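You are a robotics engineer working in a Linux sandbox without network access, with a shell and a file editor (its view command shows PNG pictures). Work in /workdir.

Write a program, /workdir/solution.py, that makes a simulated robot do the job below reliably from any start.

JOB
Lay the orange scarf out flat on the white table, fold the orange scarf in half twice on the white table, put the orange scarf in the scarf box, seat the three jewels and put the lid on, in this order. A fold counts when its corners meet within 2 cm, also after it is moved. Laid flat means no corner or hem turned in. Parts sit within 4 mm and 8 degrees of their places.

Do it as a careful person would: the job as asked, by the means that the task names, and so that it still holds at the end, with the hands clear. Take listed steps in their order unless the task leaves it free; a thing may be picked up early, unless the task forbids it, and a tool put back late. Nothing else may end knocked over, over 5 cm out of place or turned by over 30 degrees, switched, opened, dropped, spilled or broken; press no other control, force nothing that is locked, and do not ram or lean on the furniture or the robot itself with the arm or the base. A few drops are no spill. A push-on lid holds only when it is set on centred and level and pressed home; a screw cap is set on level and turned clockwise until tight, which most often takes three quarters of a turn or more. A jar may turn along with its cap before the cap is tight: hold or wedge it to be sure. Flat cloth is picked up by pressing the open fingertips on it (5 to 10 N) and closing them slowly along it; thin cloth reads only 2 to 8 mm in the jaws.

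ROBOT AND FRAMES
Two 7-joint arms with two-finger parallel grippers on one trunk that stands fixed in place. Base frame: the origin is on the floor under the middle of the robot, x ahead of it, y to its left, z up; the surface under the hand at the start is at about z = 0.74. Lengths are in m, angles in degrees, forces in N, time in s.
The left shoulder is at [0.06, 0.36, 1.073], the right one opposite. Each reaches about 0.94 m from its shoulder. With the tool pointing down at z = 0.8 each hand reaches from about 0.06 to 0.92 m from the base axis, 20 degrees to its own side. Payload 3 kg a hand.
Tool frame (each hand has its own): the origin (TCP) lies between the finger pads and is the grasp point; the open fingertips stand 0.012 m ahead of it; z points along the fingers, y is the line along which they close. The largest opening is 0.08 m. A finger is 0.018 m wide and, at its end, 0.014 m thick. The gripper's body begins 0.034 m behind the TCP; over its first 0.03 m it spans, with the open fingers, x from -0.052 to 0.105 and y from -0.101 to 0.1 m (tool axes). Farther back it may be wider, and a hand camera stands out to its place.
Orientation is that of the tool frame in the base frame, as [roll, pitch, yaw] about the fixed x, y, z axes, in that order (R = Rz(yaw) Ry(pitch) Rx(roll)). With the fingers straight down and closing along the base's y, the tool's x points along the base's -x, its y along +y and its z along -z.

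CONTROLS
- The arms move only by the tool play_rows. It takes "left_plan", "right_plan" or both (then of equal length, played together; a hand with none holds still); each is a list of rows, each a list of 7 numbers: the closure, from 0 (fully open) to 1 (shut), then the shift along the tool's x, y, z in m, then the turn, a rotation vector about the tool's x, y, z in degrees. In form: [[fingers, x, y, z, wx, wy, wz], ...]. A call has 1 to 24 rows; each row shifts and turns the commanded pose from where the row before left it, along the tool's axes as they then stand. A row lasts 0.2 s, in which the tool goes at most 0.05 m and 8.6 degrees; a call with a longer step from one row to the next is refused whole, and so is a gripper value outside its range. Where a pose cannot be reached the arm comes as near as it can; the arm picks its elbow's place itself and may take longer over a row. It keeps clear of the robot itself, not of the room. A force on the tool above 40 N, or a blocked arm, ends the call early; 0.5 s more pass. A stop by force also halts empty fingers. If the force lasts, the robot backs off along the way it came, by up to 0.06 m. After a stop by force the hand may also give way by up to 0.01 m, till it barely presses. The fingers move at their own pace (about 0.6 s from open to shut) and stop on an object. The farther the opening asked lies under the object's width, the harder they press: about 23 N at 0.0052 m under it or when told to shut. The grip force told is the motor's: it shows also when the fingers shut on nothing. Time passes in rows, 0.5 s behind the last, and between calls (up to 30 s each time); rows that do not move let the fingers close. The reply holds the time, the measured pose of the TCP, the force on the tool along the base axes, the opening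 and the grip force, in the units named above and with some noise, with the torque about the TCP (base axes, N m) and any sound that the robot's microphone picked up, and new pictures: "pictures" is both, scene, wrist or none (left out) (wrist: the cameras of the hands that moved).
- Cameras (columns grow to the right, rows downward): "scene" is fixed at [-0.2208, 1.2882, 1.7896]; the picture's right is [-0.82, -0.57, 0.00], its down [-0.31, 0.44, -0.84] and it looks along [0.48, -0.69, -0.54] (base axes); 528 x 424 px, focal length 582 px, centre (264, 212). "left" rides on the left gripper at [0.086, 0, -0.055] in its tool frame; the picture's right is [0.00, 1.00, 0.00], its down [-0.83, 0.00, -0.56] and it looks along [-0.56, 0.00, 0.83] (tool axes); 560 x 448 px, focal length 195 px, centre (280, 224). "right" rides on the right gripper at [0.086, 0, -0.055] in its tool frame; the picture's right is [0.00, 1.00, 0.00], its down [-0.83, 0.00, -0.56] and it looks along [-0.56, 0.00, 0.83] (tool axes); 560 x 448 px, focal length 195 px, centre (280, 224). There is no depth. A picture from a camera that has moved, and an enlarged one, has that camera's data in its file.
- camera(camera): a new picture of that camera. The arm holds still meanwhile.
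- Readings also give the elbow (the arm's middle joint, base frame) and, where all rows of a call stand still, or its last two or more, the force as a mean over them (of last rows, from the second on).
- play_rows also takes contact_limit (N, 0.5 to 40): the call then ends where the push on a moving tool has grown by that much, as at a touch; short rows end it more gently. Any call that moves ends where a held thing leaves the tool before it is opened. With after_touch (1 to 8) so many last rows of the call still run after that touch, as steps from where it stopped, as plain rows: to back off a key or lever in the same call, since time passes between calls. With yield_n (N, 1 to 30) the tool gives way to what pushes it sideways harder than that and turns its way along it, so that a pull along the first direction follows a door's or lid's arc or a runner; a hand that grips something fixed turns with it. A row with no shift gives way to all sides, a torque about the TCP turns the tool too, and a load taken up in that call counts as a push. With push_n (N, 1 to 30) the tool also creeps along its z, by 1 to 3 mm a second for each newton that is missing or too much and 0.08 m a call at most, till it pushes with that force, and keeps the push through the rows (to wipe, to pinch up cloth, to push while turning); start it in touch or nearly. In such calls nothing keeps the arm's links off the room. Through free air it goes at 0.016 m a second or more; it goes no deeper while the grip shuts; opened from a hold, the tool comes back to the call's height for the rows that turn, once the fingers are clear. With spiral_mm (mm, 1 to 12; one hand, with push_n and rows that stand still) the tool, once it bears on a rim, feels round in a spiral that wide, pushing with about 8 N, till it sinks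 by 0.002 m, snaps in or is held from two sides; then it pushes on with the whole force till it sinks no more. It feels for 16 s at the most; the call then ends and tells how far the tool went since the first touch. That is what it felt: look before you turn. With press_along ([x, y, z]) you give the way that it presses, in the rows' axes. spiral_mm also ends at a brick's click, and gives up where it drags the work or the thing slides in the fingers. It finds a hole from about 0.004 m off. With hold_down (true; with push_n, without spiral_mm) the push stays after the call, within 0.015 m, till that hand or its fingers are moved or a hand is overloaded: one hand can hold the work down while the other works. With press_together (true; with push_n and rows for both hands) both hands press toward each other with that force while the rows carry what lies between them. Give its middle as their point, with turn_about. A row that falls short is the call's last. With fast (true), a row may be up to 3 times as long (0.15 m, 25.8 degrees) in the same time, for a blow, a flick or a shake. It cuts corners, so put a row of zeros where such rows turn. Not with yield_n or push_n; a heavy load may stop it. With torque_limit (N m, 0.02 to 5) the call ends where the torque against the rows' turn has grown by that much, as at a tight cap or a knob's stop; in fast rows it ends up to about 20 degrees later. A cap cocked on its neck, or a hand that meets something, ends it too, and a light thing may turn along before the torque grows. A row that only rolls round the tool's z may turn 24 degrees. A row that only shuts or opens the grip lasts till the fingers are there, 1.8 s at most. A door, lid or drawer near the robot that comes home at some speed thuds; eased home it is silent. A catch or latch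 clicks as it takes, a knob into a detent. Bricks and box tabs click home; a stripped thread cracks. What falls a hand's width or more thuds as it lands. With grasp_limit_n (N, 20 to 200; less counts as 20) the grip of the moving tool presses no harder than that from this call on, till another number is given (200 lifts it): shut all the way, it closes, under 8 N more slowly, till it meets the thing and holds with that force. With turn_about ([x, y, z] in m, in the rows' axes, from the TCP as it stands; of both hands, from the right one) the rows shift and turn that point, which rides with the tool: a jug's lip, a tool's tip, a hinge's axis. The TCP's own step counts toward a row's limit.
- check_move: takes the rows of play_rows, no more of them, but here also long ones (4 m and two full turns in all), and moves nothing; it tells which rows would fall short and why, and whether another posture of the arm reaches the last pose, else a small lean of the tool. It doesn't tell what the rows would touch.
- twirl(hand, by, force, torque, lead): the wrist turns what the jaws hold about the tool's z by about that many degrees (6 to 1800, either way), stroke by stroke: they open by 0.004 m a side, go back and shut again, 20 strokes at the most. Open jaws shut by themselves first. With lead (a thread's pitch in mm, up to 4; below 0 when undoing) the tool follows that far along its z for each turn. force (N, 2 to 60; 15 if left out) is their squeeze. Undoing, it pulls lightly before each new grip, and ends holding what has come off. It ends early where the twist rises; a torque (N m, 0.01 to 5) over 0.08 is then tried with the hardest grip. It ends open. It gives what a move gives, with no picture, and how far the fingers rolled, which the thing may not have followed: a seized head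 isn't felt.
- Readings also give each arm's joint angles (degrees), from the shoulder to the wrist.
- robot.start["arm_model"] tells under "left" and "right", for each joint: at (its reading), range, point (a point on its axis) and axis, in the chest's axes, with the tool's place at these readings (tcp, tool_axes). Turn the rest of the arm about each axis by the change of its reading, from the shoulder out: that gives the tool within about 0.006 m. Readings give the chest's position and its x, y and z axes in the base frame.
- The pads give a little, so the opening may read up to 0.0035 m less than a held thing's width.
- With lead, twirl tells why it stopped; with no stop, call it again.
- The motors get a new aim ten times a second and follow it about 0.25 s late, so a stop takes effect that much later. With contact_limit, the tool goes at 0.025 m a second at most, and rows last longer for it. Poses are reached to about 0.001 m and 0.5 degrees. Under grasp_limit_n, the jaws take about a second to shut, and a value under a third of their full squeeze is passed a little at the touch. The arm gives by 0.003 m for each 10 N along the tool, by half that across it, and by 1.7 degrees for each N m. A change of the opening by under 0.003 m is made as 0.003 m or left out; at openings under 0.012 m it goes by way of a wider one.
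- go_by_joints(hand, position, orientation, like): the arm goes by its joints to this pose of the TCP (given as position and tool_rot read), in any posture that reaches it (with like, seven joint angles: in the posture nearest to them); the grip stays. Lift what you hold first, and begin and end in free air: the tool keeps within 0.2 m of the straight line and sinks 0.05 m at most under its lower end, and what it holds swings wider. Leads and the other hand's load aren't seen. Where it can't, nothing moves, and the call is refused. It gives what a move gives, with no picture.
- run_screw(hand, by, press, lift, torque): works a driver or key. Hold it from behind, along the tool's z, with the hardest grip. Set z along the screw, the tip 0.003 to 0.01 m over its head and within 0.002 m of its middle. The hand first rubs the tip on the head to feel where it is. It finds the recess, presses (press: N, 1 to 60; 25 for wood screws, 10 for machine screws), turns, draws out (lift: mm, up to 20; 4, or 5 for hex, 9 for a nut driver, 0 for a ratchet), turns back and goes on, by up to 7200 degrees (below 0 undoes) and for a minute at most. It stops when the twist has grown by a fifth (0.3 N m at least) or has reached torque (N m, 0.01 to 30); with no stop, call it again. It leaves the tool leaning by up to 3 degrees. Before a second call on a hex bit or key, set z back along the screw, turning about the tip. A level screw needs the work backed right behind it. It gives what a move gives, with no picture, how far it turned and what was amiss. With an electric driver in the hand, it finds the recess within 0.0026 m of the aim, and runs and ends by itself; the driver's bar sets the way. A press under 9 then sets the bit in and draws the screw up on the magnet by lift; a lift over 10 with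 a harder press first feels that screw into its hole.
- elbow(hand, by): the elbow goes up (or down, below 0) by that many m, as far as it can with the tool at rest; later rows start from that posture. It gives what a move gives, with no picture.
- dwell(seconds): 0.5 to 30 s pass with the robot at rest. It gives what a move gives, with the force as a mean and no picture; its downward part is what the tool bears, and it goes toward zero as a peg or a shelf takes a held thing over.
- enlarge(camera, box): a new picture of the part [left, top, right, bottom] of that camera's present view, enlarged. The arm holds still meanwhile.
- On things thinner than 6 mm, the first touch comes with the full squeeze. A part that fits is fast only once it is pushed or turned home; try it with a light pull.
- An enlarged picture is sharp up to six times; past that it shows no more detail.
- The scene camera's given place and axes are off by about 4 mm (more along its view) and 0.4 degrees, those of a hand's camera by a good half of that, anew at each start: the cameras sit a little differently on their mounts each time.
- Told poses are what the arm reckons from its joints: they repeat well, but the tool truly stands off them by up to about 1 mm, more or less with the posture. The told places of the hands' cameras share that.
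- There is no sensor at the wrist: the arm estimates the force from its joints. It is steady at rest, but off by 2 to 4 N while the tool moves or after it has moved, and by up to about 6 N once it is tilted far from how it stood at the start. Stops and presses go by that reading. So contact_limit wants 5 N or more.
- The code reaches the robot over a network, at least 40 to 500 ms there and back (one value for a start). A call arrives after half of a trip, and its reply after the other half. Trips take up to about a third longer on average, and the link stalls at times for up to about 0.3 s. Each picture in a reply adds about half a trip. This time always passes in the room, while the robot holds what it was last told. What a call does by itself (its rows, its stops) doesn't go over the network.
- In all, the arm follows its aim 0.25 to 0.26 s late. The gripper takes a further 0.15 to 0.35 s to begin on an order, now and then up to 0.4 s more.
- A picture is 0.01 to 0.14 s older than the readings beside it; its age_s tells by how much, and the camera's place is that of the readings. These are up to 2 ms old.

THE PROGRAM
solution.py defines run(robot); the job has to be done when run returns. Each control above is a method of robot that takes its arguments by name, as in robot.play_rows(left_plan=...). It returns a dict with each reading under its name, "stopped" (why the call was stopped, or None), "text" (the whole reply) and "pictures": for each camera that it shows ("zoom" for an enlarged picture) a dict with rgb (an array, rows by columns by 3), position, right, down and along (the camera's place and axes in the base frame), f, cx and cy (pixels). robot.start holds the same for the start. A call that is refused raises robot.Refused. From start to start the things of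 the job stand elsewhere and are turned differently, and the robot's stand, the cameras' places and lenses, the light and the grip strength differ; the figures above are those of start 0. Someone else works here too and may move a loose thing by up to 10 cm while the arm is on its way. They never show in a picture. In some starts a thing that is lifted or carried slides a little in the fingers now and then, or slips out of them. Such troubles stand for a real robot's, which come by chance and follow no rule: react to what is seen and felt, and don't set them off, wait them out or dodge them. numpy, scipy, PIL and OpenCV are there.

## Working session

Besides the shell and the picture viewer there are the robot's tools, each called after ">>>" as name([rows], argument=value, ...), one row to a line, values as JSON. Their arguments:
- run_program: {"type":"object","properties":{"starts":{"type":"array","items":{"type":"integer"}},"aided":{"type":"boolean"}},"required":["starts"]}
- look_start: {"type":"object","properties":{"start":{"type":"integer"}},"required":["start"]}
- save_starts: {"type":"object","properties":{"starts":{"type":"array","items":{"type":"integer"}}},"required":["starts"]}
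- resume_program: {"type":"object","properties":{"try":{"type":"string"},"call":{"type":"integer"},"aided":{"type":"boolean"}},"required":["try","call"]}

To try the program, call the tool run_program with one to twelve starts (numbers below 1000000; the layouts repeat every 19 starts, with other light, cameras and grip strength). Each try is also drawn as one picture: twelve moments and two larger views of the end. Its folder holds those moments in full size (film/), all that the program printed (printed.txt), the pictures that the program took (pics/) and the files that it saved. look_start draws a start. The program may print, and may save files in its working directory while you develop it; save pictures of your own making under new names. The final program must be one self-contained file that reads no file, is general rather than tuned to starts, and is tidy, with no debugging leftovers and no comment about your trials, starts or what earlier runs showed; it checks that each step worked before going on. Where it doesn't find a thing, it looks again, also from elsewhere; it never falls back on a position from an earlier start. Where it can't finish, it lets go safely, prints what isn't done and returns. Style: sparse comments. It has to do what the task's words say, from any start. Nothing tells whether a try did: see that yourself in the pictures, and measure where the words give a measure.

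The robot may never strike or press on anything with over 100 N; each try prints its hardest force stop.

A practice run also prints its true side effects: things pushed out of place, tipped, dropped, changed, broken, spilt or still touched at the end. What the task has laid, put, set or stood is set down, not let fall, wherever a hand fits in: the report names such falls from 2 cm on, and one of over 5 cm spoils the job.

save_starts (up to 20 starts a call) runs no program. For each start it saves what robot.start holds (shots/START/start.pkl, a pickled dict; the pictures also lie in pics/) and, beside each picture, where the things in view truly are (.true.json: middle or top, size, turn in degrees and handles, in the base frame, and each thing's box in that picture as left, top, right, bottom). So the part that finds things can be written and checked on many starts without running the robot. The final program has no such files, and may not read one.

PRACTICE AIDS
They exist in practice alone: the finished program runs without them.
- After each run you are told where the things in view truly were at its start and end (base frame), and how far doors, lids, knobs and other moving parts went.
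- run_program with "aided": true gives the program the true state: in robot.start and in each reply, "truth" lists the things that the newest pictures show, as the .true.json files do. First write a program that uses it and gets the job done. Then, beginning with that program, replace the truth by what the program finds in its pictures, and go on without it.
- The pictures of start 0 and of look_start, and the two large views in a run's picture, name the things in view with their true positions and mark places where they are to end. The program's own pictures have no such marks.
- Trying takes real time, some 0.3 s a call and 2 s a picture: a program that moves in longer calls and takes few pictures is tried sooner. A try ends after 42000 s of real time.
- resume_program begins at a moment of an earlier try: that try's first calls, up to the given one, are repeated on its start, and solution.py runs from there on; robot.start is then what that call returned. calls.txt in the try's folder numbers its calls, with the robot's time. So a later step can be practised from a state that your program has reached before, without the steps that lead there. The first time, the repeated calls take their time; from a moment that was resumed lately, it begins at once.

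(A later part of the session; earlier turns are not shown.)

```bash
cd /workdir && cat build.sh && wc -l src/*.py && cat src/a_base.py
```

```text
#!/bin/bash
cd /workdir
cat src/a_base.py src/dev.py src/b_rig.py src/c_table.py src/d_scarf.py $(ls src/e_*.py 2>/dev/null) > /tmp/full.py
if [ "$1" = final ]; then cat src/a_base.py src/b_rig.py src/c_table.py src/d_scarf.py $(ls src/e_*.py 2>/dev/null) | grep -v '#D$' > solution.py; else cp /tmp/full.py solution.py; fi
python3 -m py_compile solution.py && wc -l solution.py
  361 src/a_base.py
  130 src/b_rig.py
  385 src/c_table.py
  370 src/d_scarf.py
   33 src/dev.py
 1279 total
"""Lays the scarf flat, folds it twice, packs it with the three jewels and closes the box."""
import cv2
import numpy as np
from scipy import ndimage
from scipy.optimize import least_squares
from scipy.spatial import cKDTree
from scipy.spatial.transform import Rotation

HANDS = ('left', 'right')
SIDE = {'left': 1, 'right': -1}
OTHER = {'left': 'right', 'right': 'left'}
OPEN = 0.08
TIP = 0.012
CAMERA_OFFSET = 0.086
REACH = 0.785
WIDE, FULL = (105, 0, 455, 280), (0, 0, 560, 448)
CARRY = 0.062

TABLE = 0.74
TABLE_SIZE = (0.51, 1.28)
SCARF = 0.345
BOX_SIZE, BOX_TOP = np.array([0.222, 0.278]), TABLE + 0.046
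LID_SIZE, LID_TOP = np.array([0.231, 0.287]), TABLE + 0.020
INSERT_TOP = TABLE + 0.029
INSIDE = (0.0, -0.028)
POCKETS = {'ring': (-0.068, 0.108), 'round brooch': (0.0, 0.108), 'square brooch': (0.068, 0.108)}
WIDTH = {'ring': 0.029, 'round brooch': 0.040, 'square brooch': 0.028, 'lid': 0.025}
HEIGHT = {'ring': 0.024, 'round brooch': 0.018, 'square brooch': 0.017, 'lid': 0.043}
DEPTH = {'ring': 0.013, 'round brooch': 0.008, 'square brooch': 0.008, 'lid': 0.018}


class Trouble(Exception):
    """A step did not work out."""


# ---------------------------------------------------------------- geometry

def unit(v):
    return np.asarray(v, float) / np.linalg.norm(v)


def heading(v):
    return float(np.degrees(np.arctan2(v[1], v[0])))


def toward(yaw):
    return np.array([np.cos(np.radians(yaw)), np.sin(np.radians(yaw))])


def span(p, q):
    return np.linalg.norm(np.asarray(p)[..., :2] - np.asarray(q)[..., :2], axis=-1)


def nearest(angle, to, period=360):
    return to + (angle - to + period / 2) % period - period / 2


def raised(xy, z):
    xy = np.asarray(xy, float)
    return np.concatenate([xy, np.broadcast_to(z, xy.shape[:-1])[..., None]], -1)


def shoulder(hand):
    return np.array([0.06, 0.36 * SIDE[hand]])


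def reaches(hand, xy, beyond=0.0):
    """Whether a hand gets to a place on the table with its fingers down; tilted, it gets a little beyond."""
    return span(xy, shoulder(hand)) < REACH + beyond


def easy_yaw(hand, xy):
    """The yaw at which the wrist is in the middle of its range."""
    return heading(np.asarray(xy)[:2] - shoulder(hand)) - 45 * SIDE[hand]


def tool_axes(pose):
    return Rotation.from_euler('ZXY', [pose[3], pose[5], 180 - pose[4]], degrees=True).as_matrix()


def within_reach(hand, xy, z, yaw, lean=0.0):
    """A pose whose fingers point outward just as far as the arm needs to get there."""
    away = toward(heading(np.asarray(xy) - shoulder(hand)) - yaw)
    for tilt in range(0, 44, 2):
        pose = np.array([*xy, z, yaw, lean + tilt * away[0], tilt * away[1]])
        fingers = tool_axes(pose)[:, 2]
        wrist = pose[:3] - 0.21 * fingers - raised(shoulder(hand), 1.073)
        if np.hypot(wrist @ fingers, np.linalg.norm(np.cross(wrist, fingers)) - 0.088) < 0.7:
            break
    return dict(xy=xy, z=z, yaw=yaw, lean=pose[4], roll=pose[5])


class Frame:
    """A place and a turn on the table."""

    def __init__(self, xy, yaw=0.0):
        self.xy, self.yaw = np.array(xy[:2], float), float(yaw)
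        self.axes = np.array([toward(yaw), toward(yaw + 90)])

    def at(self, a, b):
        return self.xy + np.stack(np.broadcast_arrays(a, b), -1) @ self.axes

    def local(self, points):
        return (np.asarray(points)[..., :2] - self.xy) @ self.axes.T

    def distance(self, points, size):
        beyond = np.abs(self.local(points)) - np.asarray(size) / 2
        return np.linalg.norm(np.maximum(beyond, 0), axis=-1) + np.minimum(beyond.max(-1), 0)

    def border(self, size):
        along, end = np.linspace(-0.5, 0.5, 25), np.full(25, 0.5)
        return self.at(np.r_[along, along, end, -end] * size[0], np.r_[end, -end, along, along] * size[1])

    def grid(self, size, step):
        a, b = (np.arange(-s / 2, s / 2, step) + step / 2 for s in size)
        return self.at(a[:, None], b[None, :])


def rectangle(points, yaw=None):
    """The smallest rectangle round the points: its first axis is the one nearest yaw, or the short one."""
    centre, size, angle = cv2.minAreaRect((points * 1000).astype(np.float32))
    size = np.array(size) / 1000
    swap = size[0] > size[1] if yaw is None else abs(nearest(angle, yaw, 180) - yaw) > 45
    if swap:
        size, angle = size[::-1], angle + 90
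    return Frame(np.array(centre) / 1000, nearest(angle, yaw or 0, 180)), size


# ---------------------------------------------------------------- vision

class View:
    """A picture with its camera, and with the table's colour made neutral."""

    def __init__(self, picture, white, mount):
        self.rgb = cv2.GaussianBlur((picture['rgb'] / white).astype(np.float32), (0, 0), 0.7)
        self.focal = picture['f']
        self.centre = np.array([picture['cx'], picture['cy']]) - 0.5
        self.told = (np.array(picture['position'], float),
                     np.array([picture['right'], picture['down'], picture['along']], float).T)
        self.set_mount(mount)

    def set_mount(self, mount):
        origin, axes = self.told
        self.origin = origin + axes @ mount[:3]
        self.axes = axes @ Rotation.from_rotvec(mount[3:]).as_matrix()

    def pixel(self, points):
        local = (points - self.origin) @ self.axes
        return self.centre + self.focal * local[..., :2] / np.maximum(local[..., 2:], 1e-4)

    def ray(self, pixels):
        return raised((pixels - self.centre) / self.focal, 1.0) @ self.axes.T

    def on_level(self, pixels, z):
        ray = self.ray(pixels)
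        return self.origin[:2] + ray[..., :2] * ((z - self.origin[2]) / ray[..., 2])[..., None]

    def sample(self, points):
        """The colours at a grid of points; black where they are out of view."""
        pixels = np.clip(self.pixel(points), -9, 9999).astype(np.float32)
        return cv2.remap(self.rgb, pixels[..., 0], pixels[..., 1], cv2.INTER_LINEAR)


def table_white(picture):
    """The colour cast of a picture from above, read off the table top."""
    view = View(picture, np.ones(3), np.zeros(6))
    pixels = view.sample(raised(Frame((0.63, 0.7 * view.origin[1])).grid((0.38, 0.6), 0.004), TABLE)).reshape(-1, 3)
    pale = pixels[(pixels.min(1) > 0.64 * pixels.max(1)) & (pixels.max(1) < 252)]
    return np.median(pale / pale[:, :1], 0)


class Colours:
    """Colour classes of a white-balanced picture."""

    def __init__(self, rgb):
        red, green, blue = np.moveaxis(rgb + 2.0, -1, 0)
        self.seen = rgb.sum(-1) > 0
        self.warmth = warmth = 1 - blue / red
        hue = (green - blue) / np.maximum(red - blue, 1)
        lit = red > 22
        self.orange = lit & (warmth > 0.4) & (hue > 0.3) & (hue < 0.57)
        self.gold = lit & (warmth > 0.42) & (hue >= 0.59) & (hue < 0.9)
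        self.red = lit & (green < 0.82 * red) & (abs(blue - green) < 0.22 * (red - green))
        self.pink = (red > 130) & (green > 0.6 * red) & (green < 0.88 * red) & (blue > green)
        self.teal = (green > 1.4 * red) & (green > 45)
        self.purple = (green < 0.8 * red) & (blue - green > 0.35 * (red - green))
        self.warm = (warmth > 0.15) & (hue > 0.25) & (hue < 0.9)


def disc(radius):
    return cv2.getStructuringElement(cv2.MORPH_ELLIPSE, (2 * max(1, round(radius)) + 1,) * 2)


def morph(mask, operation, radius):
    return cv2.morphologyEx(mask.astype(np.uint8), operation, disc(radius)).astype(bool)


def blobs(mask, least):
    """The connected parts of a mask that have at least so many cells, the largest first."""
    labels, _ = ndimage.label(mask)
    sizes = np.bincount(labels.ravel())[1:]
    return [labels == i + 1 for i in np.argsort(-sizes) if sizes[i] >= least]


def convex(mask):
    hull = cv2.convexHull(cv2.findNonZero(mask.astype(np.uint8)))
    return cv2.fillConvexPoly(np.zeros(mask.shape, np.uint8), hull, 1).astype(bool)


def cloth_mask(rgb, step):
    colours = Colours(rgb)
    core = morph(colours.orange, cv2.MORPH_OPEN, 0.002 / step)
    body = blobs(morph(core, cv2.MORPH_CLOSE, 0.009 / step), 4e-4 / step ** 2)
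    if not body:
        return np.zeros_like(core)
    fringe = morph(body[0], cv2.MORPH_DILATE, 0.012 / step) & colours.warm
    jewel = morph(colours.gold & (colours.warmth > 0.5), cv2.MORPH_OPEN, 0.001 / step)
    mask = morph((body[0] & core) | (fringe & ~jewel), cv2.MORPH_OPEN, 0.001 / step)
    return ndimage.binary_fill_holes(blobs(mask, 1)[0])


def table_border(view, frame, width, depth):
    """How far along the frame's first axis the bright table top begins."""
    grid = frame.grid((depth, width), 0.002)
    rgb = view.sample(raised(grid, TABLE))
    light = rgb.min(-1)
    rise = np.where((rgb[4:, :, 0] > 0) & (rgb[:-4, :, 0] > 0), light[4:] - light[:-4], 0)
    profile = np.median(rise, 1)
    if profile.max() < 25:
        raise Trouble('the edge of the table was not seen')
    return frame.local(grid[np.argmax(profile) + 2, 0])[0]


def rim_pixels(view, frame, size, top, reach):
    """Pixels on the outline of a purple cuboid, with the side and the height of each."""
    found = []
    blur = 14
    step = 2.5 * np.linalg.norm(raised(frame.xy, top) - view.origin) / view.focal / (blur - 2)
    inward = np.arange(reach + blur * step, -reach - blur * step, -step)
    for axis in (0, 1):
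        for sign in (-1, 1):
            wall_shows = sign * frame.local(view.origin)[axis] > size[axis] / 2
            z = TABLE if wall_shows else top
            across = sign * (size[axis] / 2 + inward)[None, :]
            along = np.linspace(-0.42, 0.42, 28)[:, None] * size[1 - axis]
            points = raised(frame.at(*((across, along) if axis == 0 else (along, across))), z)
            rgb = view.sample(points)
            colours = Colours(rgb)
            for line, green, purple, seen in zip(points, rgb[..., 1], colours.purple, colours.seen):
                first = np.argmax(purple)
                if not blur < first < len(line) - blur or not seen[first - blur:first + blur + 1].all():
                    continue
                drop = np.maximum(-np.diff(green[first - blur:first + blur + 1]), 0) ** 2
                if green[first - blur] > 1.3 * green[first + blur]:
                    edge = first - blur + 0.5 + drop @ np.arange(len(drop)) / drop.sum()
                    found.append([*view.pixel(line[0] + edge * (line[1] - line[0])), z, axis, sign])
    return np.array(found).reshape(-1, 5)


def rim_errors(view, rim, frame, size):
    axis = rim[:, 3].astype(int)
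    local = frame.local(view.on_level(rim[:, :2], rim[:, 2]))
    return rim[:, 4] * local[np.arange(len(rim)), axis] - size[axis] / 2


def fit_cuboid(view, frame, size, top):
    """Refines the place of the box or the lid on its outline; None if the outline does not fit."""
    for reach in (0.04, 0.015, 0.008):
        rim = rim_pixels(view, frame, size, top, reach)
        if min((rim[:, 3] == axis).sum() for axis in (0, 1)) < 16:
            return None
        fit = least_squares(lambda v: rim_errors(view, rim, Frame(v, v[2]), size), [*frame.xy, frame.yaw],
                            loss='soft_l1', f_scale=0.002, x_scale=[1, 1, 400])
        frame = Frame(fit.x, fit.x[2])
    return frame if np.median(np.abs(fit.fun)) < 0.004 and len(rim) > 50 else None


def find_cuboids(view, area):
    """The box and the lid among the purple things on the table."""
    step, found = 0.003, {}
    grid = area.grid(TABLE_SIZE, step)
    purple = Colours(view.sample(raised(grid, TABLE + 0.03))).purple
    purple = sum(blobs(purple, 12), np.zeros_like(purple))
    for group in blobs(morph(purple, cv2.MORPH_DILATE, 0.03 / step), 0.02 / step ** 2):
        blob = group & purple
        frame, size = rectangle(grid[blob])
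        if np.abs(size - LID_SIZE).max() > 0.05:
            continue
        solid = blob.sum() * step ** 2 > 0.55 * size.prod()
        frame = fit_cuboid(view, frame, *((LID_SIZE, LID_TOP) if solid else (BOX_SIZE, BOX_TOP)))
        if frame:
            found['lid' if solid else 'box'] = frame
    return found


def turned_to_insert(view, box):
    """The box's frame with its second axis toward the insert."""
    def warmth(end):
        strip = Frame(box.at(0, end * 0.1), box.yaw).grid((0.16, 0.04), 0.003)
        colours = Colours(view.sample(raised(strip, INSERT_TOP)))
        return np.median(colours.warmth[~colours.purple])
    return box if warmth(1) > warmth(-1) else Frame(box.xy, box.yaw + 180)


def find_jewels(view, grid, step, floor=TABLE, allowed=True):
    """The jewels that show on a grid over the table, as the points that each covers."""
    colours = Colours(view.sample(raised(grid, floor + 0.016)))
    found = {}

    def take(name, mask, least, most):
        mask = mask & allowed
        for group in blobs(morph(mask, cv2.MORPH_DILATE, 0.004 / step), least / step ** 2):
            blob = convex(group & mask)
            if least < blob.sum() * step ** 2 < most and (group & mask).sum() > 0.2 * blob.sum():
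                found[name] = grid[blob]
                return

    red = morph((colours.red | colours.pink) & allowed, cv2.MORPH_OPEN, 0.002 / step)
    cloth = morph(colours.orange, cv2.MORPH_OPEN, 0.004 / step)
    take('round brooch', morph(colours.teal, cv2.MORPH_OPEN, 0.002 / step), 3e-4, 16e-4)
    take('square brooch', red, 2e-4, 9e-4)
    take('ring', colours.gold & ~morph(red, cv2.MORPH_DILATE, 0.016 / step) & ~morph(cloth, cv2.MORPH_CLOSE, 0.008 / step),
         3.5e-4, 16e-4)
    return found


def sharpness(points, tip, radius):
    """The share of a disc round the tip that the cloth covers: a quarter at a flat corner."""
    return (span(points, tip) < radius).sum() * 1e-6 / (np.pi * radius ** 2)


def inward(points, tip):
    return unit(points[span(points, tip) < 0.05].mean(0) - tip)


class Sheet:
    """The scarf from above: its points a millimetre apart, the rectangle round them and their corners."""

    def __init__(self, points):
        self.points = points
        self.frame, self.size = rectangle(points, 0)
        self.area = len(points) * 1e-6
        local = self.frame.local(points)
        self.corner, self.missing = {}, {}
        for key in ((-1, 1), (-1, -1), (1, 1), (1, -1)):
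            self.corner[key] = points[np.argmax(local @ key)]
            self.missing[key] = span(self.corner[key], self.frame.at(*(key * self.size / 2)))

    def square_at(self, key):
        return all(0.2 < sharpness(self.points, self.corner[key], radius) < 0.32 for radius in (0.04, 0.08))

    def has_hem(self, left, right):
        """Whether two neighbouring corners lie flat, with a whole hem between them."""
        ends = self.corner[left], self.corner[right]
        line = np.linspace(*ends, 30)
        return (abs(span(*ends) - SCARF) < 0.02 and self.square_at(left) and self.square_at(right)
                and cKDTree(self.points[::7]).query(line)[0].max() < 0.025)

    def matches(self, size, slack, corner_slack):
        return (np.abs(self.size - size).max() < slack and max(self.missing.values()) < corner_slack
                and self.area > 0.9 * self.size.prod())
```

```bash
cd /workdir && cat src/b_rig.py src/dev.py
```

```text
# ---------------------------------------------------------------- arms

class Rig:
    """Moves the hands and takes pictures.

    A pose is x, y, z, yaw, lean, roll and the gap of the jaws. With the three angles at zero the
    fingers point down and the camera is on the robot's side; lean tips the hand over its camera.
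    """

    KEYS = ('x', 'y', 'z', 'yaw', 'lean', 'roll', 'gap')

    def __init__(self, robot):
        self.robot = robot
        self.pose, self.axes, self.width, self.white = {}, {}, {}, {}
        self.mount = {hand: np.zeros(6) for hand in HANDS}
        self.read(robot.start)
        if not self.pose: self.read(robot.dwell(seconds=0.5))  #D
        self.gap = dict(self.width)
        self.gap = {h: 0 if w < 0.01 else w for h, w in self.width.items()}  #D

    def read(self, reply):
        D.reply(reply)  #D
        for hand in HANDS:
            if hand + '_position' not in reply: continue  #D
            position = np.array(reply[hand + '_position'], float)
            turn = Rotation.from_euler('xyz', reply[hand + '_tool_rot'], degrees=True)
            yaw, roll, pitch = turn.as_euler('ZXY', degrees=True)
            before = self.pose[hand][3] if hand in self.pose else easy_yaw(hand, position)
            self.pose[hand] = np.array([*position, nearest(yaw, before), 180 - pitch % 360, roll])
            self.axes[hand] = turn.as_matrix()
            self.width[hand] = reply[hand + '_grip_width']
        return reply

    def plan(self, legs):
        hands = [hand for hand in HANDS if any(hand in leg for leg in legs)]
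        now = {hand: np.append(self.pose[hand], self.gap[hand]) for hand in hands}
        axes = dict(self.axes)
        rows, poses = {hand: [] for hand in hands}, {hand: [] for hand in hands}
        for leg in legs:
            change, count = {}, leg.get('rows', 1)
            for hand in hands:
                goal = now[hand].copy()
                for key, value in leg.get(hand, {}).items():
                    goal[slice(2) if key == 'xy' else self.KEYS.index(key)] = value
                change[hand] = move = goal - now[hand]
                count = max(count, np.linalg.norm(move[:3]) / leg.get('step', 0.048),
                            np.hypot(abs(move[3]) + abs(move[5]), move[4]) / 8.3)
            count = int(np.ceil(count - 1e-6))
            for hand in hands:
                for _ in range(count):
                    now[hand] = now[hand] + change[hand] / count
                    turned = tool_axes(now[hand])
                    shift = axes[hand].T @ change[hand][:3] / count
                    turn = Rotation.from_matrix(axes[hand].T @ turned).as_rotvec(degrees=True)
                    rows[hand].append([float(v) for v in (np.clip(1 - now[hand][6] / OPEN, 0, 1), *shift, *turn)])
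                    poses[hand].append(now[hand])
                    axes[hand] = turned
        return rows, poses

    def send(self, rows, goals, **options):
        try:
            reply = self.robot.play_rows(**{f'{hand}_plan': plan for hand, plan in rows.items()}, **options)
        except self.robot.Refused as refusal:
            raise Trouble(f'a move was refused ({refusal})') from refusal
        for hand, goal in goals.items():
            self.pose[hand][3] = (self.pose[hand][3] + goal[3]) / 2  # the yaw is counted on through a half turn
            self.gap[hand] = round(max(goal[6], 0.0), 5)
        return self.read(reply)['stopped']

    def off_by(self, goals):
        errors = np.abs([self.pose[hand] - goal[:6] for hand, goal in goals.items()])
        return max(errors[:, :3].max(), errors[:, 3:].max() / 400)

    def play(self, *legs, **options):
        """Plays legs of the form {hand: {key: value}, 'step': m a row, 'rows': at least so many}.

        With options a stop is an outcome and is returned; without, a stop or a missed pose is a Trouble.
        """
        rows, poses = self.plan(legs)
        total = len(next(iter(rows.values())))
        for first in range(0, total, 24):
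            last = min(first + 24, total) - 1
            goals = {hand: poses[hand][last] for hand in rows}
            stopped = self.send({hand: plan[first:last + 1] for hand, plan in rows.items()}, goals, **options)
            if not stopped and 'push_n' not in options and 0.008 < self.off_by(goals) < 0.04:
                rest, _ = self.plan([{hand: dict(zip(self.KEYS, goal)) for hand, goal in goals.items()}])
                stopped = self.send(rest, goals, **options)
            if stopped and options:
                return stopped
            if stopped:
                raise Trouble(stopped)
            if 'push_n' not in options and self.off_by(goals) > 0.012:
                raise Trouble('a hand did not reach its pose')
        return None

    def go(self, hand, **target):
        self.play({hand: target})

    def rise(self, hand, z):
        if self.pose[hand][2] < z - 0.005:
            self.go(hand, z=z)

    def travel(self, hand, xy, z, yaw, gap=OPEN):
        """Takes a hand over the things on the table to a pose."""
        legs = [{hand: dict(z=0.87)}] if self.pose[hand][2] < 0.86 else []
        self.play(*legs, {hand: dict(within_reach(hand, xy, z, yaw), gap=gap)})

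    def park(self, *hands):
        goal = {hand: dict(xy=(0.36, 0.6 * SIDE[hand]), z=1.05, yaw=0, lean=0, roll=0, gap=OPEN) for hand in hands
                if span(self.pose[hand], (0.36, 0.6 * SIDE[hand])) > 0.02}
        low = {hand: dict(z=0.9) for hand in goal if self.pose[hand][2] < 0.87}
        if goal:
            self.play(*([low] if low else []), goal)

    def look(self, hand, box=WIDE, around=None, radius=0.0):
        """An enlarged picture of a part of the hand camera's view, or of a ball round a point."""
        if around is not None:
            local = self.axes[hand].T @ (around - self.pose[hand][:3]) - (CAMERA_OFFSET, 0, -0.055)
            right, down, along = local[1], local @ (-0.83, 0, -0.56), local @ (-0.56, 0, 0.83)
            half = np.clip(230 * radius / along, 40, 224) * np.array([1.25, 1.0])
            middle = np.clip(np.array([280, 224]) + 195 * np.array([right, down]) / along, half, (560, 448) - half)
            box = (*(middle - half), *(middle + half))
        picture = self.robot.enlarge(camera=hand, box=[int(v) for v in box])
        D.picture(picture, hand, self)  #D
        picture = picture['pictures']['zoom']
        if hand not in self.white:
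            self.white[hand] = table_white(picture)
        return View(picture, self.white[hand], self.mount[hand])


import os, pickle, sys, time  #D
class Dev:  #D
    def __init__(s):  #D
        s.truth, s.t, s.pics, s.cap = {}, 0, [], 65  #D
        try: s.start = int(os.getcwd().split('start')[-1])  #D
        except ValueError: s.start = 0  #D
        s.var = s.start // 19; s.t0 = time.time()  #D
    def log(s, *a):  #D
        f = lambda v: np.round(v, 4).tolist() if isinstance(v, (np.ndarray, float, np.floating)) else v  #D
        print(f'{s.t:5.0f}|{(time.time() - s.t0) / 60:.0f}', *map(f, a), file=open('log.txt', 'a'))  #D
    def reply(s, r):  #D
        s.t = r.get('clock', s.t); s.last = r  #D
        if time.time() - s.t0 > s.cap * 60: s.cap = 1e9; s.log('CAP'); raise SystemExit  #D
        if r.get('truth'): s.truth = {**s.truth, **{t['name']: t for t in r['truth']}}  #D
        ex = [x[:170] for x in r.get('text', '').split('\n') if not x.startswith(('left_', 'right_', 'chest', 'clock', 'left joints allow', 'right joints allow', 'stops so far')) and 'changed by as much as was asked' not in x]  #D
        if ex and s.t and 'zoom' not in r.get('pictures', {}): s.log('   TEXT', ex)  #D
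    def picture(s, r, hand, rig):  #D
        s.reply(r)  #D
        s.pics.append(dict(pic=r['pictures']['zoom'], tag=sys._getframe(2).f_code.co_name, hand=hand, t=s.t, truth=s.truth, pose=dict(rig.pose), mount=rig.mount[hand], white=rig.white.get(hand)))  #D
        pickle.dump(s.pics[-1], open('log.pkl', 'ab'))  #D
    def cloth(s, tag, *a):  #D
        t = s.truth.get('orange scarf', {})  #D
        s.log(tag, *a, str(t.get('own_corners')).replace(' ', '').replace('0.', '.'), t.get('lies_open'))  #D
    def trouble(s, trouble, rig):  #D
        import traceback; s.log('TROUBLE', trouble, [f.name for f in traceback.extract_tb(sys.exc_info()[2])], {h: p.round(3).tolist() for h, p in rig.pose.items()}, rig.width)  #D
    def true(s, name):  #D
        t = s.truth.get({'ring': 'scarf ring', 'box': 'scarf box', 'lid': 'scarf box lid'}.get(name, name), {})  #D
        return t.get('centre'), t.get('yaw'), t.get('tilt')  #D
D = Dev()  #D
def print(*a, _p=print, **k):  #D
    _p(*a, **{'file': open('log.txt', 'a'), **k})  #D
```

```bash
cd /workdir && cat src/d_scarf.py
```

```text
# ---------------------------------------------------------------- the scarf

class Scarf:
    """Spreads, folds and packs the scarf."""

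    INSET = 0.016
    NEAR_LEFT, NEAR_RIGHT, FAR_LEFT, FAR_RIGHT = (-1, 1), (-1, -1), (1, 1), (1, -1)
    SQUARE_ON = {'left': -90, 'right': 90}

    def __init__(self, rig, bench):
        self.rig, self.bench = rig, bench
        self.folds, self.packed, self.picks = 0, False, 0
        self.yaws, self.lane = self.SQUARE_ON, 0.0

    def holds(self, hand):
        return 0.0006 < self.rig.width[hand] < 0.02 and self.rig.gap[hand] < 0.001

    def outline(self, hand, x, y, z):
        """The points of the table that the scarf covers, seen from above."""
        edge = self.bench.edge
        self.rig.travel(hand, (edge + x, y), z, 0)
        grid = Frame((edge + 0.253, y)).grid((0.5, 0.8), 0.001)
        points = grid[cloth_mask(self.rig.look(hand).sample(raised(grid, TABLE + 0.002)), 0.001)]
        if len(points) < 3000:
            raise Trouble('the scarf is not where it was')
        return points

    def watch(self, y=None):
        y = self.lane if y is None else y
        self.rig.park('right')
        for _ in range(2):
            points = self.outline('left', 0.12, max(y, -0.2), 1.13)
            y, before = points[:, 1].mean(), y
            if abs(y - before) < 0.1:
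                break
        sheet = Sheet(points)
        D.cloth('watch', sheet.size, sheet.area, sheet.frame.yaw, np.array(list(sheet.missing.values())), [int(sheet.square_at(k)) for k in sheet.corner])  #D
        return sheet

    def pinch(self, spots, gap, force, layers=1):
        """Presses open fingers on the cloth, closes them along it and lifts it a little."""
        rig = self.rig
        rig.play({hand: dict(spot, z=max(0.86, rig.pose[hand][2] - 0.2), gap=gap) for hand, spot in spots.items()},
                 {**{hand: dict(z=TABLE + TIP + 0.018) for hand in spots}, 'step': 0.035},
                 {**{hand: dict(z=TABLE + TIP + 0.001 * layers) for hand in spots}, 'step': 0.007})
        shut = {hand: dict(gap=0) for hand in spots}
        if rig.play({**{hand: {} for hand in spots}, 'rows': 3}, {**shut, 'rows': 8}, push_n=force):
            rig.play(shut, {'rows': 2}, grasp_limit_n=200)
        rig.play({**{hand: dict(z=TABLE + TIP + 0.025) for hand in spots}, 'step': 0.012}, {'rows': 1}, grasp_limit_n=200)
        rig.look(next(iter(spots)), (140, 150, 420, 374)); D.cloth('pinched', {h: rig.width[h] for h in spots})  #D
        return all(self.holds(hand) for hand in spots)

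    def drop(self, *hands, gap=0.056):
        self.rig.play({hand: dict(gap=gap) for hand in hands}, {'rows': 3}, grasp_limit_n=200)
        self.rig.play({hand: dict(z=max(0.86, self.rig.pose[hand][2])) for hand in hands})

    def both(self, width, x, z, step=0.045, lean=0):
        """A leg for the two hands side by side, x ahead of the table's edge."""
        return {'step': step, **{hand: within_reach(hand, (self.bench.edge + x, self.lane + SIDE[hand] * width / 2), z,
                                                    self.yaws[hand], lean) for hand in HANDS}}

    def haul(self, *legs):
        self.rig.play(*legs)
        if not all(self.holds(hand) for hand in HANDS if hand in legs[0]):
            raise Trouble('the scarf slipped from the fingers')

    def pick_up(self, sheet):
        """Lifts the scarf with the left hand by the sharpest tip of its outline."""
        tips = cv2.convexHull(sheet.points.astype(np.float32))[:, 0]
        options = []
        for tip in sorted(tips, key=lambda tip: sharpness(sheet.points, tip, 0.06)):
            along = inward(sheet.points, tip)
            xy = tip + 0.02 * along
            yaw = nearest(heading(along), easy_yaw('left', xy), 180)
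            if (reaches('left', xy) and self.bench.level(xy) == TABLE and self.bench.finger_room(xy, yaw, 0.06, 'scarf') > 0.003
                    and all(span(xy, other['xy']) > 0.04 for other in options)):
                options.append(dict(xy=xy, yaw=yaw))
        if not options:
            raise Trouble('no part of the scarf can be pinched')
        spot = options[self.picks % len(options)]
        D.log('tip', spot['xy'], spot['yaw'])  #D
        if not self.pinch({'left': spot}, 0.06, 7, 3):
            self.picks += 1
            raise Trouble('the scarf was not pinched')
        self.haul({'left': dict(z=0.95), 'step': 0.03}, {'left': dict(xy=(0.53, np.clip(spot['xy'][1], 0, 0.3)), z=1.28)})

    def take_trailing_corner(self):
        """Draws the hanging scarf over the table's edge; the right hand takes the corner that comes last."""
        rig, edge = self.rig, self.bench.edge
        yaw = nearest(-50, rig.pose['left'][3], 180)

        def leg(x, y, z, step):
            return {'left': within_reach('left', (edge + x, self.lane + y), z, yaw), 'step': step}

        self.haul(leg(-0.06, -0.05, 1.26, 0.048), leg(-0.06, -0.15, 1.02, 0.048))
        for height in (0.95, 1.02, 1.09):
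            self.haul(leg(0.38, 0.15, height, 0.035), leg(0.38, 0.15, 0.86, 0.035))
            points = self.outline('right', 0.12, self.lane - 0.1, 1.02)
            behind = points[(points - rig.pose['left'][:2]) @ toward(35) < 0]
            if len(behind) < 500:
                raise Trouble('the trailing scarf was not seen')
            tip = behind[np.argmax(span(behind, rig.pose['left']))]
            if tip[0] > edge + 0.025:
                break
        along = inward(points, tip)
        D.cloth('trail', tip, heading(along), sharpness(points, tip, 0.05))  #D
        if not self.pinch({'right': dict(xy=tip + 0.021 * along, yaw=max(heading(along) - 90, -75))}, 0.044, 7):
            raise Trouble('the trailing corner was not pinched')

    def stretch(self, least, most, z):
        """Draws the hands apart till the scarf is taut, and tells how far apart they are then."""
        self.haul(self.both(least, 0.2, z), {'rows': 2})
        self.rig.play(self.both(most, 0.2, z, 0.005), contact_limit=10)
        D.log('taut', least, span(self.rig.pose['left'], self.rig.pose['right']), dict(self.rig.width))  #D
        return span(self.rig.pose['left'], self.rig.pose['right'])

    def lay_triangle(self):
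        """Lays the scarf down from its taut diagonal, so that a neighbour of the right hand's corner points outward."""
        rig = self.rig
        self.yaws = {'left': nearest(0, rig.pose['left'][3], 180), 'right': 0}
        width = self.stretch(min(0.42, span(rig.pose['left'], rig.pose['right'])), 0.48, 1.1) - 0.025
        self.haul(self.both(width, 0.2, 1.1), self.both(width, 0.38, 1.07), self.both(width, 0.3, 0.99, 0.03),
                  self.both(width, 0.07, 0.81, 0.035), self.both(width, -0.015, 0.78, 0.03))
        self.drop('left', gap=0.035)

    def take_apex(self):
        """Pinches the top layer at the triangle's tip with the left hand."""
        rig = self.rig
        for attempt in range(3):
            points = self.outline('left', 0.14, self.lane + 0.08, 1.1)
            apex = points[np.argmax(points[:, 0])]
            hem = heading(apex - rig.pose['right'][:2])
            lean, roll, inset = ((15, 0, 0.016), (8, 3, 0.016), (8, 0, 0.028))[(D.start + attempt) % 3]
            D.cloth('apex', apex, hem, span(apex, rig.pose['right']), heading(inward(points, apex)), sharpness(points, apex, 0.05), (lean, roll, inset))  #D
            spot = dict(xy=Frame(apex, hem).at(-inset, self.INSET), yaw=hem - 90, lean=lean, roll=roll)
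            if self.pinch({'left': spot}, 0.044, 7) and rig.width['left'] < 0.0025:
                return
            rig.go('left', z=TABLE + TIP + 0.012)
            self.drop('left')
        raise Trouble('the second corner was not pinched')

    def open_out(self, sheet):
        """Gets two neighbouring corners of the crumpled scarf into the hands, and tells how far apart they may go."""
        bench = self.bench
        self.pick_up(sheet)
        if len(bench.jewels) < len(POCKETS) or bench.in_the_way():
            self.haul({'left': dict(xy=(0.56, 0.45), z=1.36)})
            bench.clear_with_right()
        self.take_trailing_corner()
        self.lay_triangle()
        self.take_apex()
        self.yaws = {'left': 0, 'right': 45}
        return self.stretch(0.28, 0.35, 1.14) - 0.015

    def take_hem(self, left, right, side):
        """Lifts two corners; the scarf lies beyond them (side 1) or on the robot's side of them (side -1)."""
        yaw = heading(left - right) - 90
        spots = {hand: dict(xy=Frame(corner, yaw).at(side * self.INSET, -self.INSET * SIDE[hand]),
                            yaw=yaw + self.SQUARE_ON[hand], lean=0, roll=0) for hand, corner in zip(HANDS, (left, right))}
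        if not self.pinch(spots, 0.044, 7):
            self.drop(*HANDS)
            raise Trouble('a corner of the scarf was not pinched')
        self.yaws = self.SQUARE_ON
        self.haul({hand: within_reach(hand, spot['xy'], 0.95, spot['yaw']) for hand, spot in spots.items()})
        return min(span(left, right), SCARF) - 2 * self.INSET

    def smooth_off(self, width, x, side):
        """Lets the corners go at the table, stroking them outward."""
        self.haul(self.both(width, x, 0.76, 0.012))
        self.rig.play({hand: dict(gap=0.03) for hand in HANDS}, {'rows': 3}, self.both(width + 0.015, x - 0.022 * side, 0.762, 0.008),
                      self.both(width + 0.03, x - 0.04 * side, 0.785, 0.012), self.both(width + 0.03, x - 0.03 * side, 0.87),
                      grasp_limit_n=200)

    def spread_over_edge(self, width):
        """Lets the scarf hang before the table and draws it over the edge onto the top."""
        self.haul(self.both(width, 0.15, 1.14), self.both(width, -0.03, 1.12), self.both(width, -0.03, 0.95),
                  self.both(width, 0.17, 0.79, 0.03), self.both(width, 0.345, 0.775, 0.03))
        self.smooth_off(width, 0.365, -1)

    def spread_from_afar(self, width):
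        """Lets the scarf hang from its near hem and lays it down again toward the robot."""
        self.haul(self.both(width, 0.2, 1.14), self.both(width, 0.47, 1.11), {'rows': 3}, self.both(width, 0.38, 1.04, 0.03),
                  self.both(width, 0.15, 0.82, 0.03), self.both(width, 0.075, 0.775, 0.025))
        self.smooth_off(width, 0.055, 1)

    def lay_flat(self, sheet):
        """Works on the scarf till it lies flat in the work area."""
        for _ in range(6):
            far = [sheet.corner[key] for key in (self.FAR_LEFT, self.FAR_RIGHT)]
            if sheet.matches(SCARF, 0.011, 0.013):
                return sheet
            if sheet.has_hem(self.NEAR_LEFT, self.NEAR_RIGHT):
                self.spread_from_afar(self.take_hem(sheet.corner[self.NEAR_LEFT], sheet.corner[self.NEAR_RIGHT], 1))
            elif sheet.has_hem(self.FAR_LEFT, self.FAR_RIGHT) and all(map(reaches, HANDS, far, (0.03, 0.03))):
                self.spread_over_edge(self.take_hem(*far, -1))
            else:
                self.spread_over_edge(self.open_out(sheet))
            sheet = self.watch()
        raise Trouble('the scarf did not come to lie flat')

    def seen_corner(self, hand, guess, direction):
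        """The scarf's outermost point in a direction, near a guess, as one hand's camera sees it."""
        view = self.rig.look(hand, around=raised(guess, TABLE), radius=0.07)
        grid = Frame(guess).grid((0.14, 0.14), 0.001)
        points = grid[cloth_mask(view.sample(raised(grid, TABLE + 0.002)), 0.001) & (grid[..., 0] > self.bench.edge + 0.003)]
        if len(points) < 500:
            raise Trouble('a corner of the scarf was not seen')
        return points[np.argmax(points @ direction)]

    def double_over(self, width, lean):
        """Draws the lower half of the hanging scarf onto the table and lays the upper half back over it."""
        rig, edge = self.rig, self.bench.edge
        self.yaws = self.SQUARE_ON
        self.haul(*[self.both(width, x, z, step, lean) for x, z, step in (
            (-0.03, 1.1, 0.045), (-0.03, 1.0, 0.045), (0.15, 0.85, 0.03), (0.355, 0.8, 0.03), (0.315, 0.845, 0.025), (0.235, 0.865, 0.025))])
        hem = {hand: self.seen_corner(hand, (edge + 0.06, rig.pose[hand][1]), (-1, SIDE[hand])) for hand in HANDS}
        D.cloth('hem', hem['left'], hem['right'], dict(rig.width))  #D
        target = Frame((hem['left'] + hem['right']) / 2, heading(hem['left'] - hem['right']) - 90)
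        self.haul(*[{'step': step, **{hand: dict(xy=target.at(ahead, SIDE[hand] * width / 2), z=z) for hand in HANDS}}
                    for ahead, z, step in ((0.11, 0.84, 0.025), (0.06, 0.81, 0.02), (0.022, 0.775, 0.015))])
        self.drop(*HANDS)

    def first_fold(self, sheet):
        self.double_over(self.take_hem(sheet.corner[self.NEAR_LEFT], sheet.corner[self.NEAR_RIGHT], 1), 0)
        sheet = self.watch()
        if not sheet.matches((SCARF / 2, SCARF), 0.016, 0.025):
            raise Trouble('the first fold is not true')
        return sheet

    def second_fold(self, sheet):
        rig = self.rig
        width = sheet.size[0] - 2 * self.INSET - 0.002
        force, roll = ((12, 2), (10, 3), (14, 0), (14, 2))[D.start % 4]
        for attempt in range(3):
            yaw = sheet.frame.yaw
            near = dict(xy=Frame(sheet.corner[self.NEAR_RIGHT], yaw).at(self.INSET, 0.015), yaw=yaw, roll=roll)
            D.log('two-layer', force, roll)  #D
            if self.pinch({'left': near}, 0.046, force, 2) and rig.width['left'] > 0.0022:
                break
            rig.go('left', z=TABLE + TIP + 0.012)
            self.drop('left')
            sheet = self.watch()
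            force, roll = ((14, 3), (16, 1.5))[attempt % 2]
        else:
            raise Trouble('the two layers were not pinched')
        guess = sheet.corner[self.FAR_RIGHT]
        rig.play({'left': dict(z=0.79, lean=42, roll=0),
                  'right': dict(xy=guess + (0.04, -0.03), z=0.9, yaw=180 + yaw, lean=10)})
        corner = self.seen_corner('right', guess, (1, -1))
        D.cloth('crease', corner)  #D
        if not self.pinch({'right': dict(xy=Frame(corner, yaw).at(-self.INSET, 0.016))}, 0.046, 10, 2):
            raise Trouble('the crease was not pinched')
        self.lane = np.clip(0.0, self.lane - 0.1, self.lane + 0.1)
        middle = np.array([self.bench.edge + 0.13, self.lane])
        legs = [{hand: dict(z=0.86, lean=lean) for hand, lean in zip(HANDS, (32, 16))}]
        for turn in np.linspace(0, 90, 7):
            legs.append({hand: dict(xy=middle - SIDE[hand] * width / 2 * toward(-turn), z=1.12, lean=22,
                                    yaw=90 - 90 * SIDE[hand] - turn) for hand in HANDS})
        self.haul(*legs)
        self.double_over(width, 20)
        sheet = self.watch()
        if not sheet.matches(SCARF / 2, 0.025, 0.035):
            raise Trouble('the second fold is not true')
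        return sheet

    def pack(self, sheet):
        rig, box = self.rig, self.bench.box
        inside = Frame(box.at(*INSIDE), box.yaw)
        out = sheet.frame.yaw + 135
        yaw = out - 90 - 180 * (out - 90 > 0)
        force, roll = ((14, 3), (14, 5), (18, 2))[D.start % 3]
        spot = dict(xy=sheet.corner[self.NEAR_LEFT] - 0.022 * toward(out), yaw=yaw, roll=roll)
        D.log('four-layer', force, roll, yaw)  #D
        self.pinch({'left': spot}, 0.056, force, 4)
        if D.start % 2:
            way = min((box.yaw + 45, box.yaw + 135), key=lambda a: abs(nearest(a, out) - out))
        else:
            way = min(box.yaw + np.array([45, 135, 225, 315]), key=lambda a: abs(nearest(a, 80) - 80))
        yaw = nearest(yaw + way - out, easy_yaw('left', inside.xy))
        at = lambda ahead, z, step=0.02: {'left': within_reach('left', inside.xy + ahead * toward(way), z, yaw), 'step': step}
        if D.start % 2:
            rig.play({'left': dict(z=1.06, roll=0), 'step': 0.03}, at(-0.135, 1.06, 0.04), {'rows': 5}, at(-0.135, 0.985))
        else:
            rig.play({'left': dict(z=0.8, roll=0), 'step': 0.02}, at(-0.26, 0.81), at(-0.14, 0.83), at(-0.04, 0.83))
        rig.look('left', FULL); D.cloth('over', way)  #D
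        rig.play(at(0.06, 0.8), at(0.095, 0.772, 0.012))
        rig.look('left', FULL); D.cloth('in')  #D
        self.drop('left', gap=0.03)
        self.bench.measure('left', box, BOX_SIZE, BOX_TOP, nearest(box.yaw, 0, 90))
        D.cloth('packed')  #D

    def fold_and_pack(self):
        bench = self.bench
        bench.clear_with_left()
        self.lane = bench.work.xy[1]
        sheet = self.watch(bench.cloth[:, 1].mean() if len(bench.cloth) else None)
        if not sheet.matches(((SCARF, SCARF), (SCARF / 2, SCARF), (SCARF / 2, SCARF / 2))[self.folds], 0.02, 0.03):
            self.folds = 0
        if self.folds == 0:
            sheet = self.first_fold(self.lay_flat(sheet))
            self.folds = 1
        if self.folds == 1:
            sheet = self.second_fold(sheet)
            self.folds = 2
        self.pack(sheet)
        self.packed = True
        bench.cloth = bench.cloth[:0]

    def let_go(self):
        """Lowers the scarf onto the work area if a hand has it."""
        rig, bench = self.rig, self.bench
        hands = [hand for hand in HANDS if self.holds(hand) and hand not in bench.held]
        if len(hands) == 2:
            rig.play({hands.pop(): dict(gap=0.03)}, {'rows': 3}, grasp_limit_n=200)
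        for hand in hands:
            bench.let_go(OTHER[hand])
            rig.park(OTHER[hand])
            if rig.pose[hand][2] > 0.79 or rig.pose[hand][0] < bench.edge + 0.03:
                x, y = bench.edge + 0.16, bench.work.xy[1]
                yaw = nearest(rig.pose[hand][3], easy_yaw(hand, (x, y)), 180)
                rig.play({hand: within_reach(hand, rig.pose[hand][:2], max(rig.pose[hand][2], 1.2), rig.pose[hand][3])},
                         {hand: within_reach(hand, (x, y - 0.08), 1.24, yaw)},
                         {hand: within_reach(hand, (x, y + 0.08), 0.785, yaw), 'step': 0.03})
            self.drop(hand, gap=0.03)


def let_go(bench, scarf):
    """Empties both hands as gently as it can."""
    for step in (scarf.let_go, lambda: bench.let_go('left'), lambda: bench.let_go('right')):
        for _ in range(3):
            try:
                step()
                break
            except Trouble as trouble:
                print(f'While letting go: {trouble}.')


def run(robot):
    rig = Rig(robot)
    bench = Bench(rig)
    scarf = Scarf(rig, bench)
    for _ in range(14):
        try:
            bench.prepare()
            if not scarf.packed:
                scarf.fold_and_pack()
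            for name in POCKETS:
                if name not in bench.seated:
                    bench.seat(name)
            bench.close_box()
            break
        except SystemExit: return  #D
        except Trouble as trouble:
            print(f'Trying again: {trouble}.')
            D.trouble(trouble, rig)  #D
            let_go(bench, scarf)
    try:
        rig.park(*HANDS)
    except Trouble as trouble:
        print(f'While taking the hands away: {trouble}.')
    undone = ['folding and packing the scarf'] * (not scarf.packed)
    undone += [f'seating the {name}' for name in POCKETS if name not in bench.seated] + ['putting the lid on'] * (not bench.closed)
    print(f'Not done: {", ".join(undone)}.' if undone else 'Done.')
_run = run  #D
def run(robot):  #D
    try: _run(robot)  #D
    except SystemExit: pass  #D
    except Exception: import traceback; D.log('CRASH', traceback.format_exc())  #D
```

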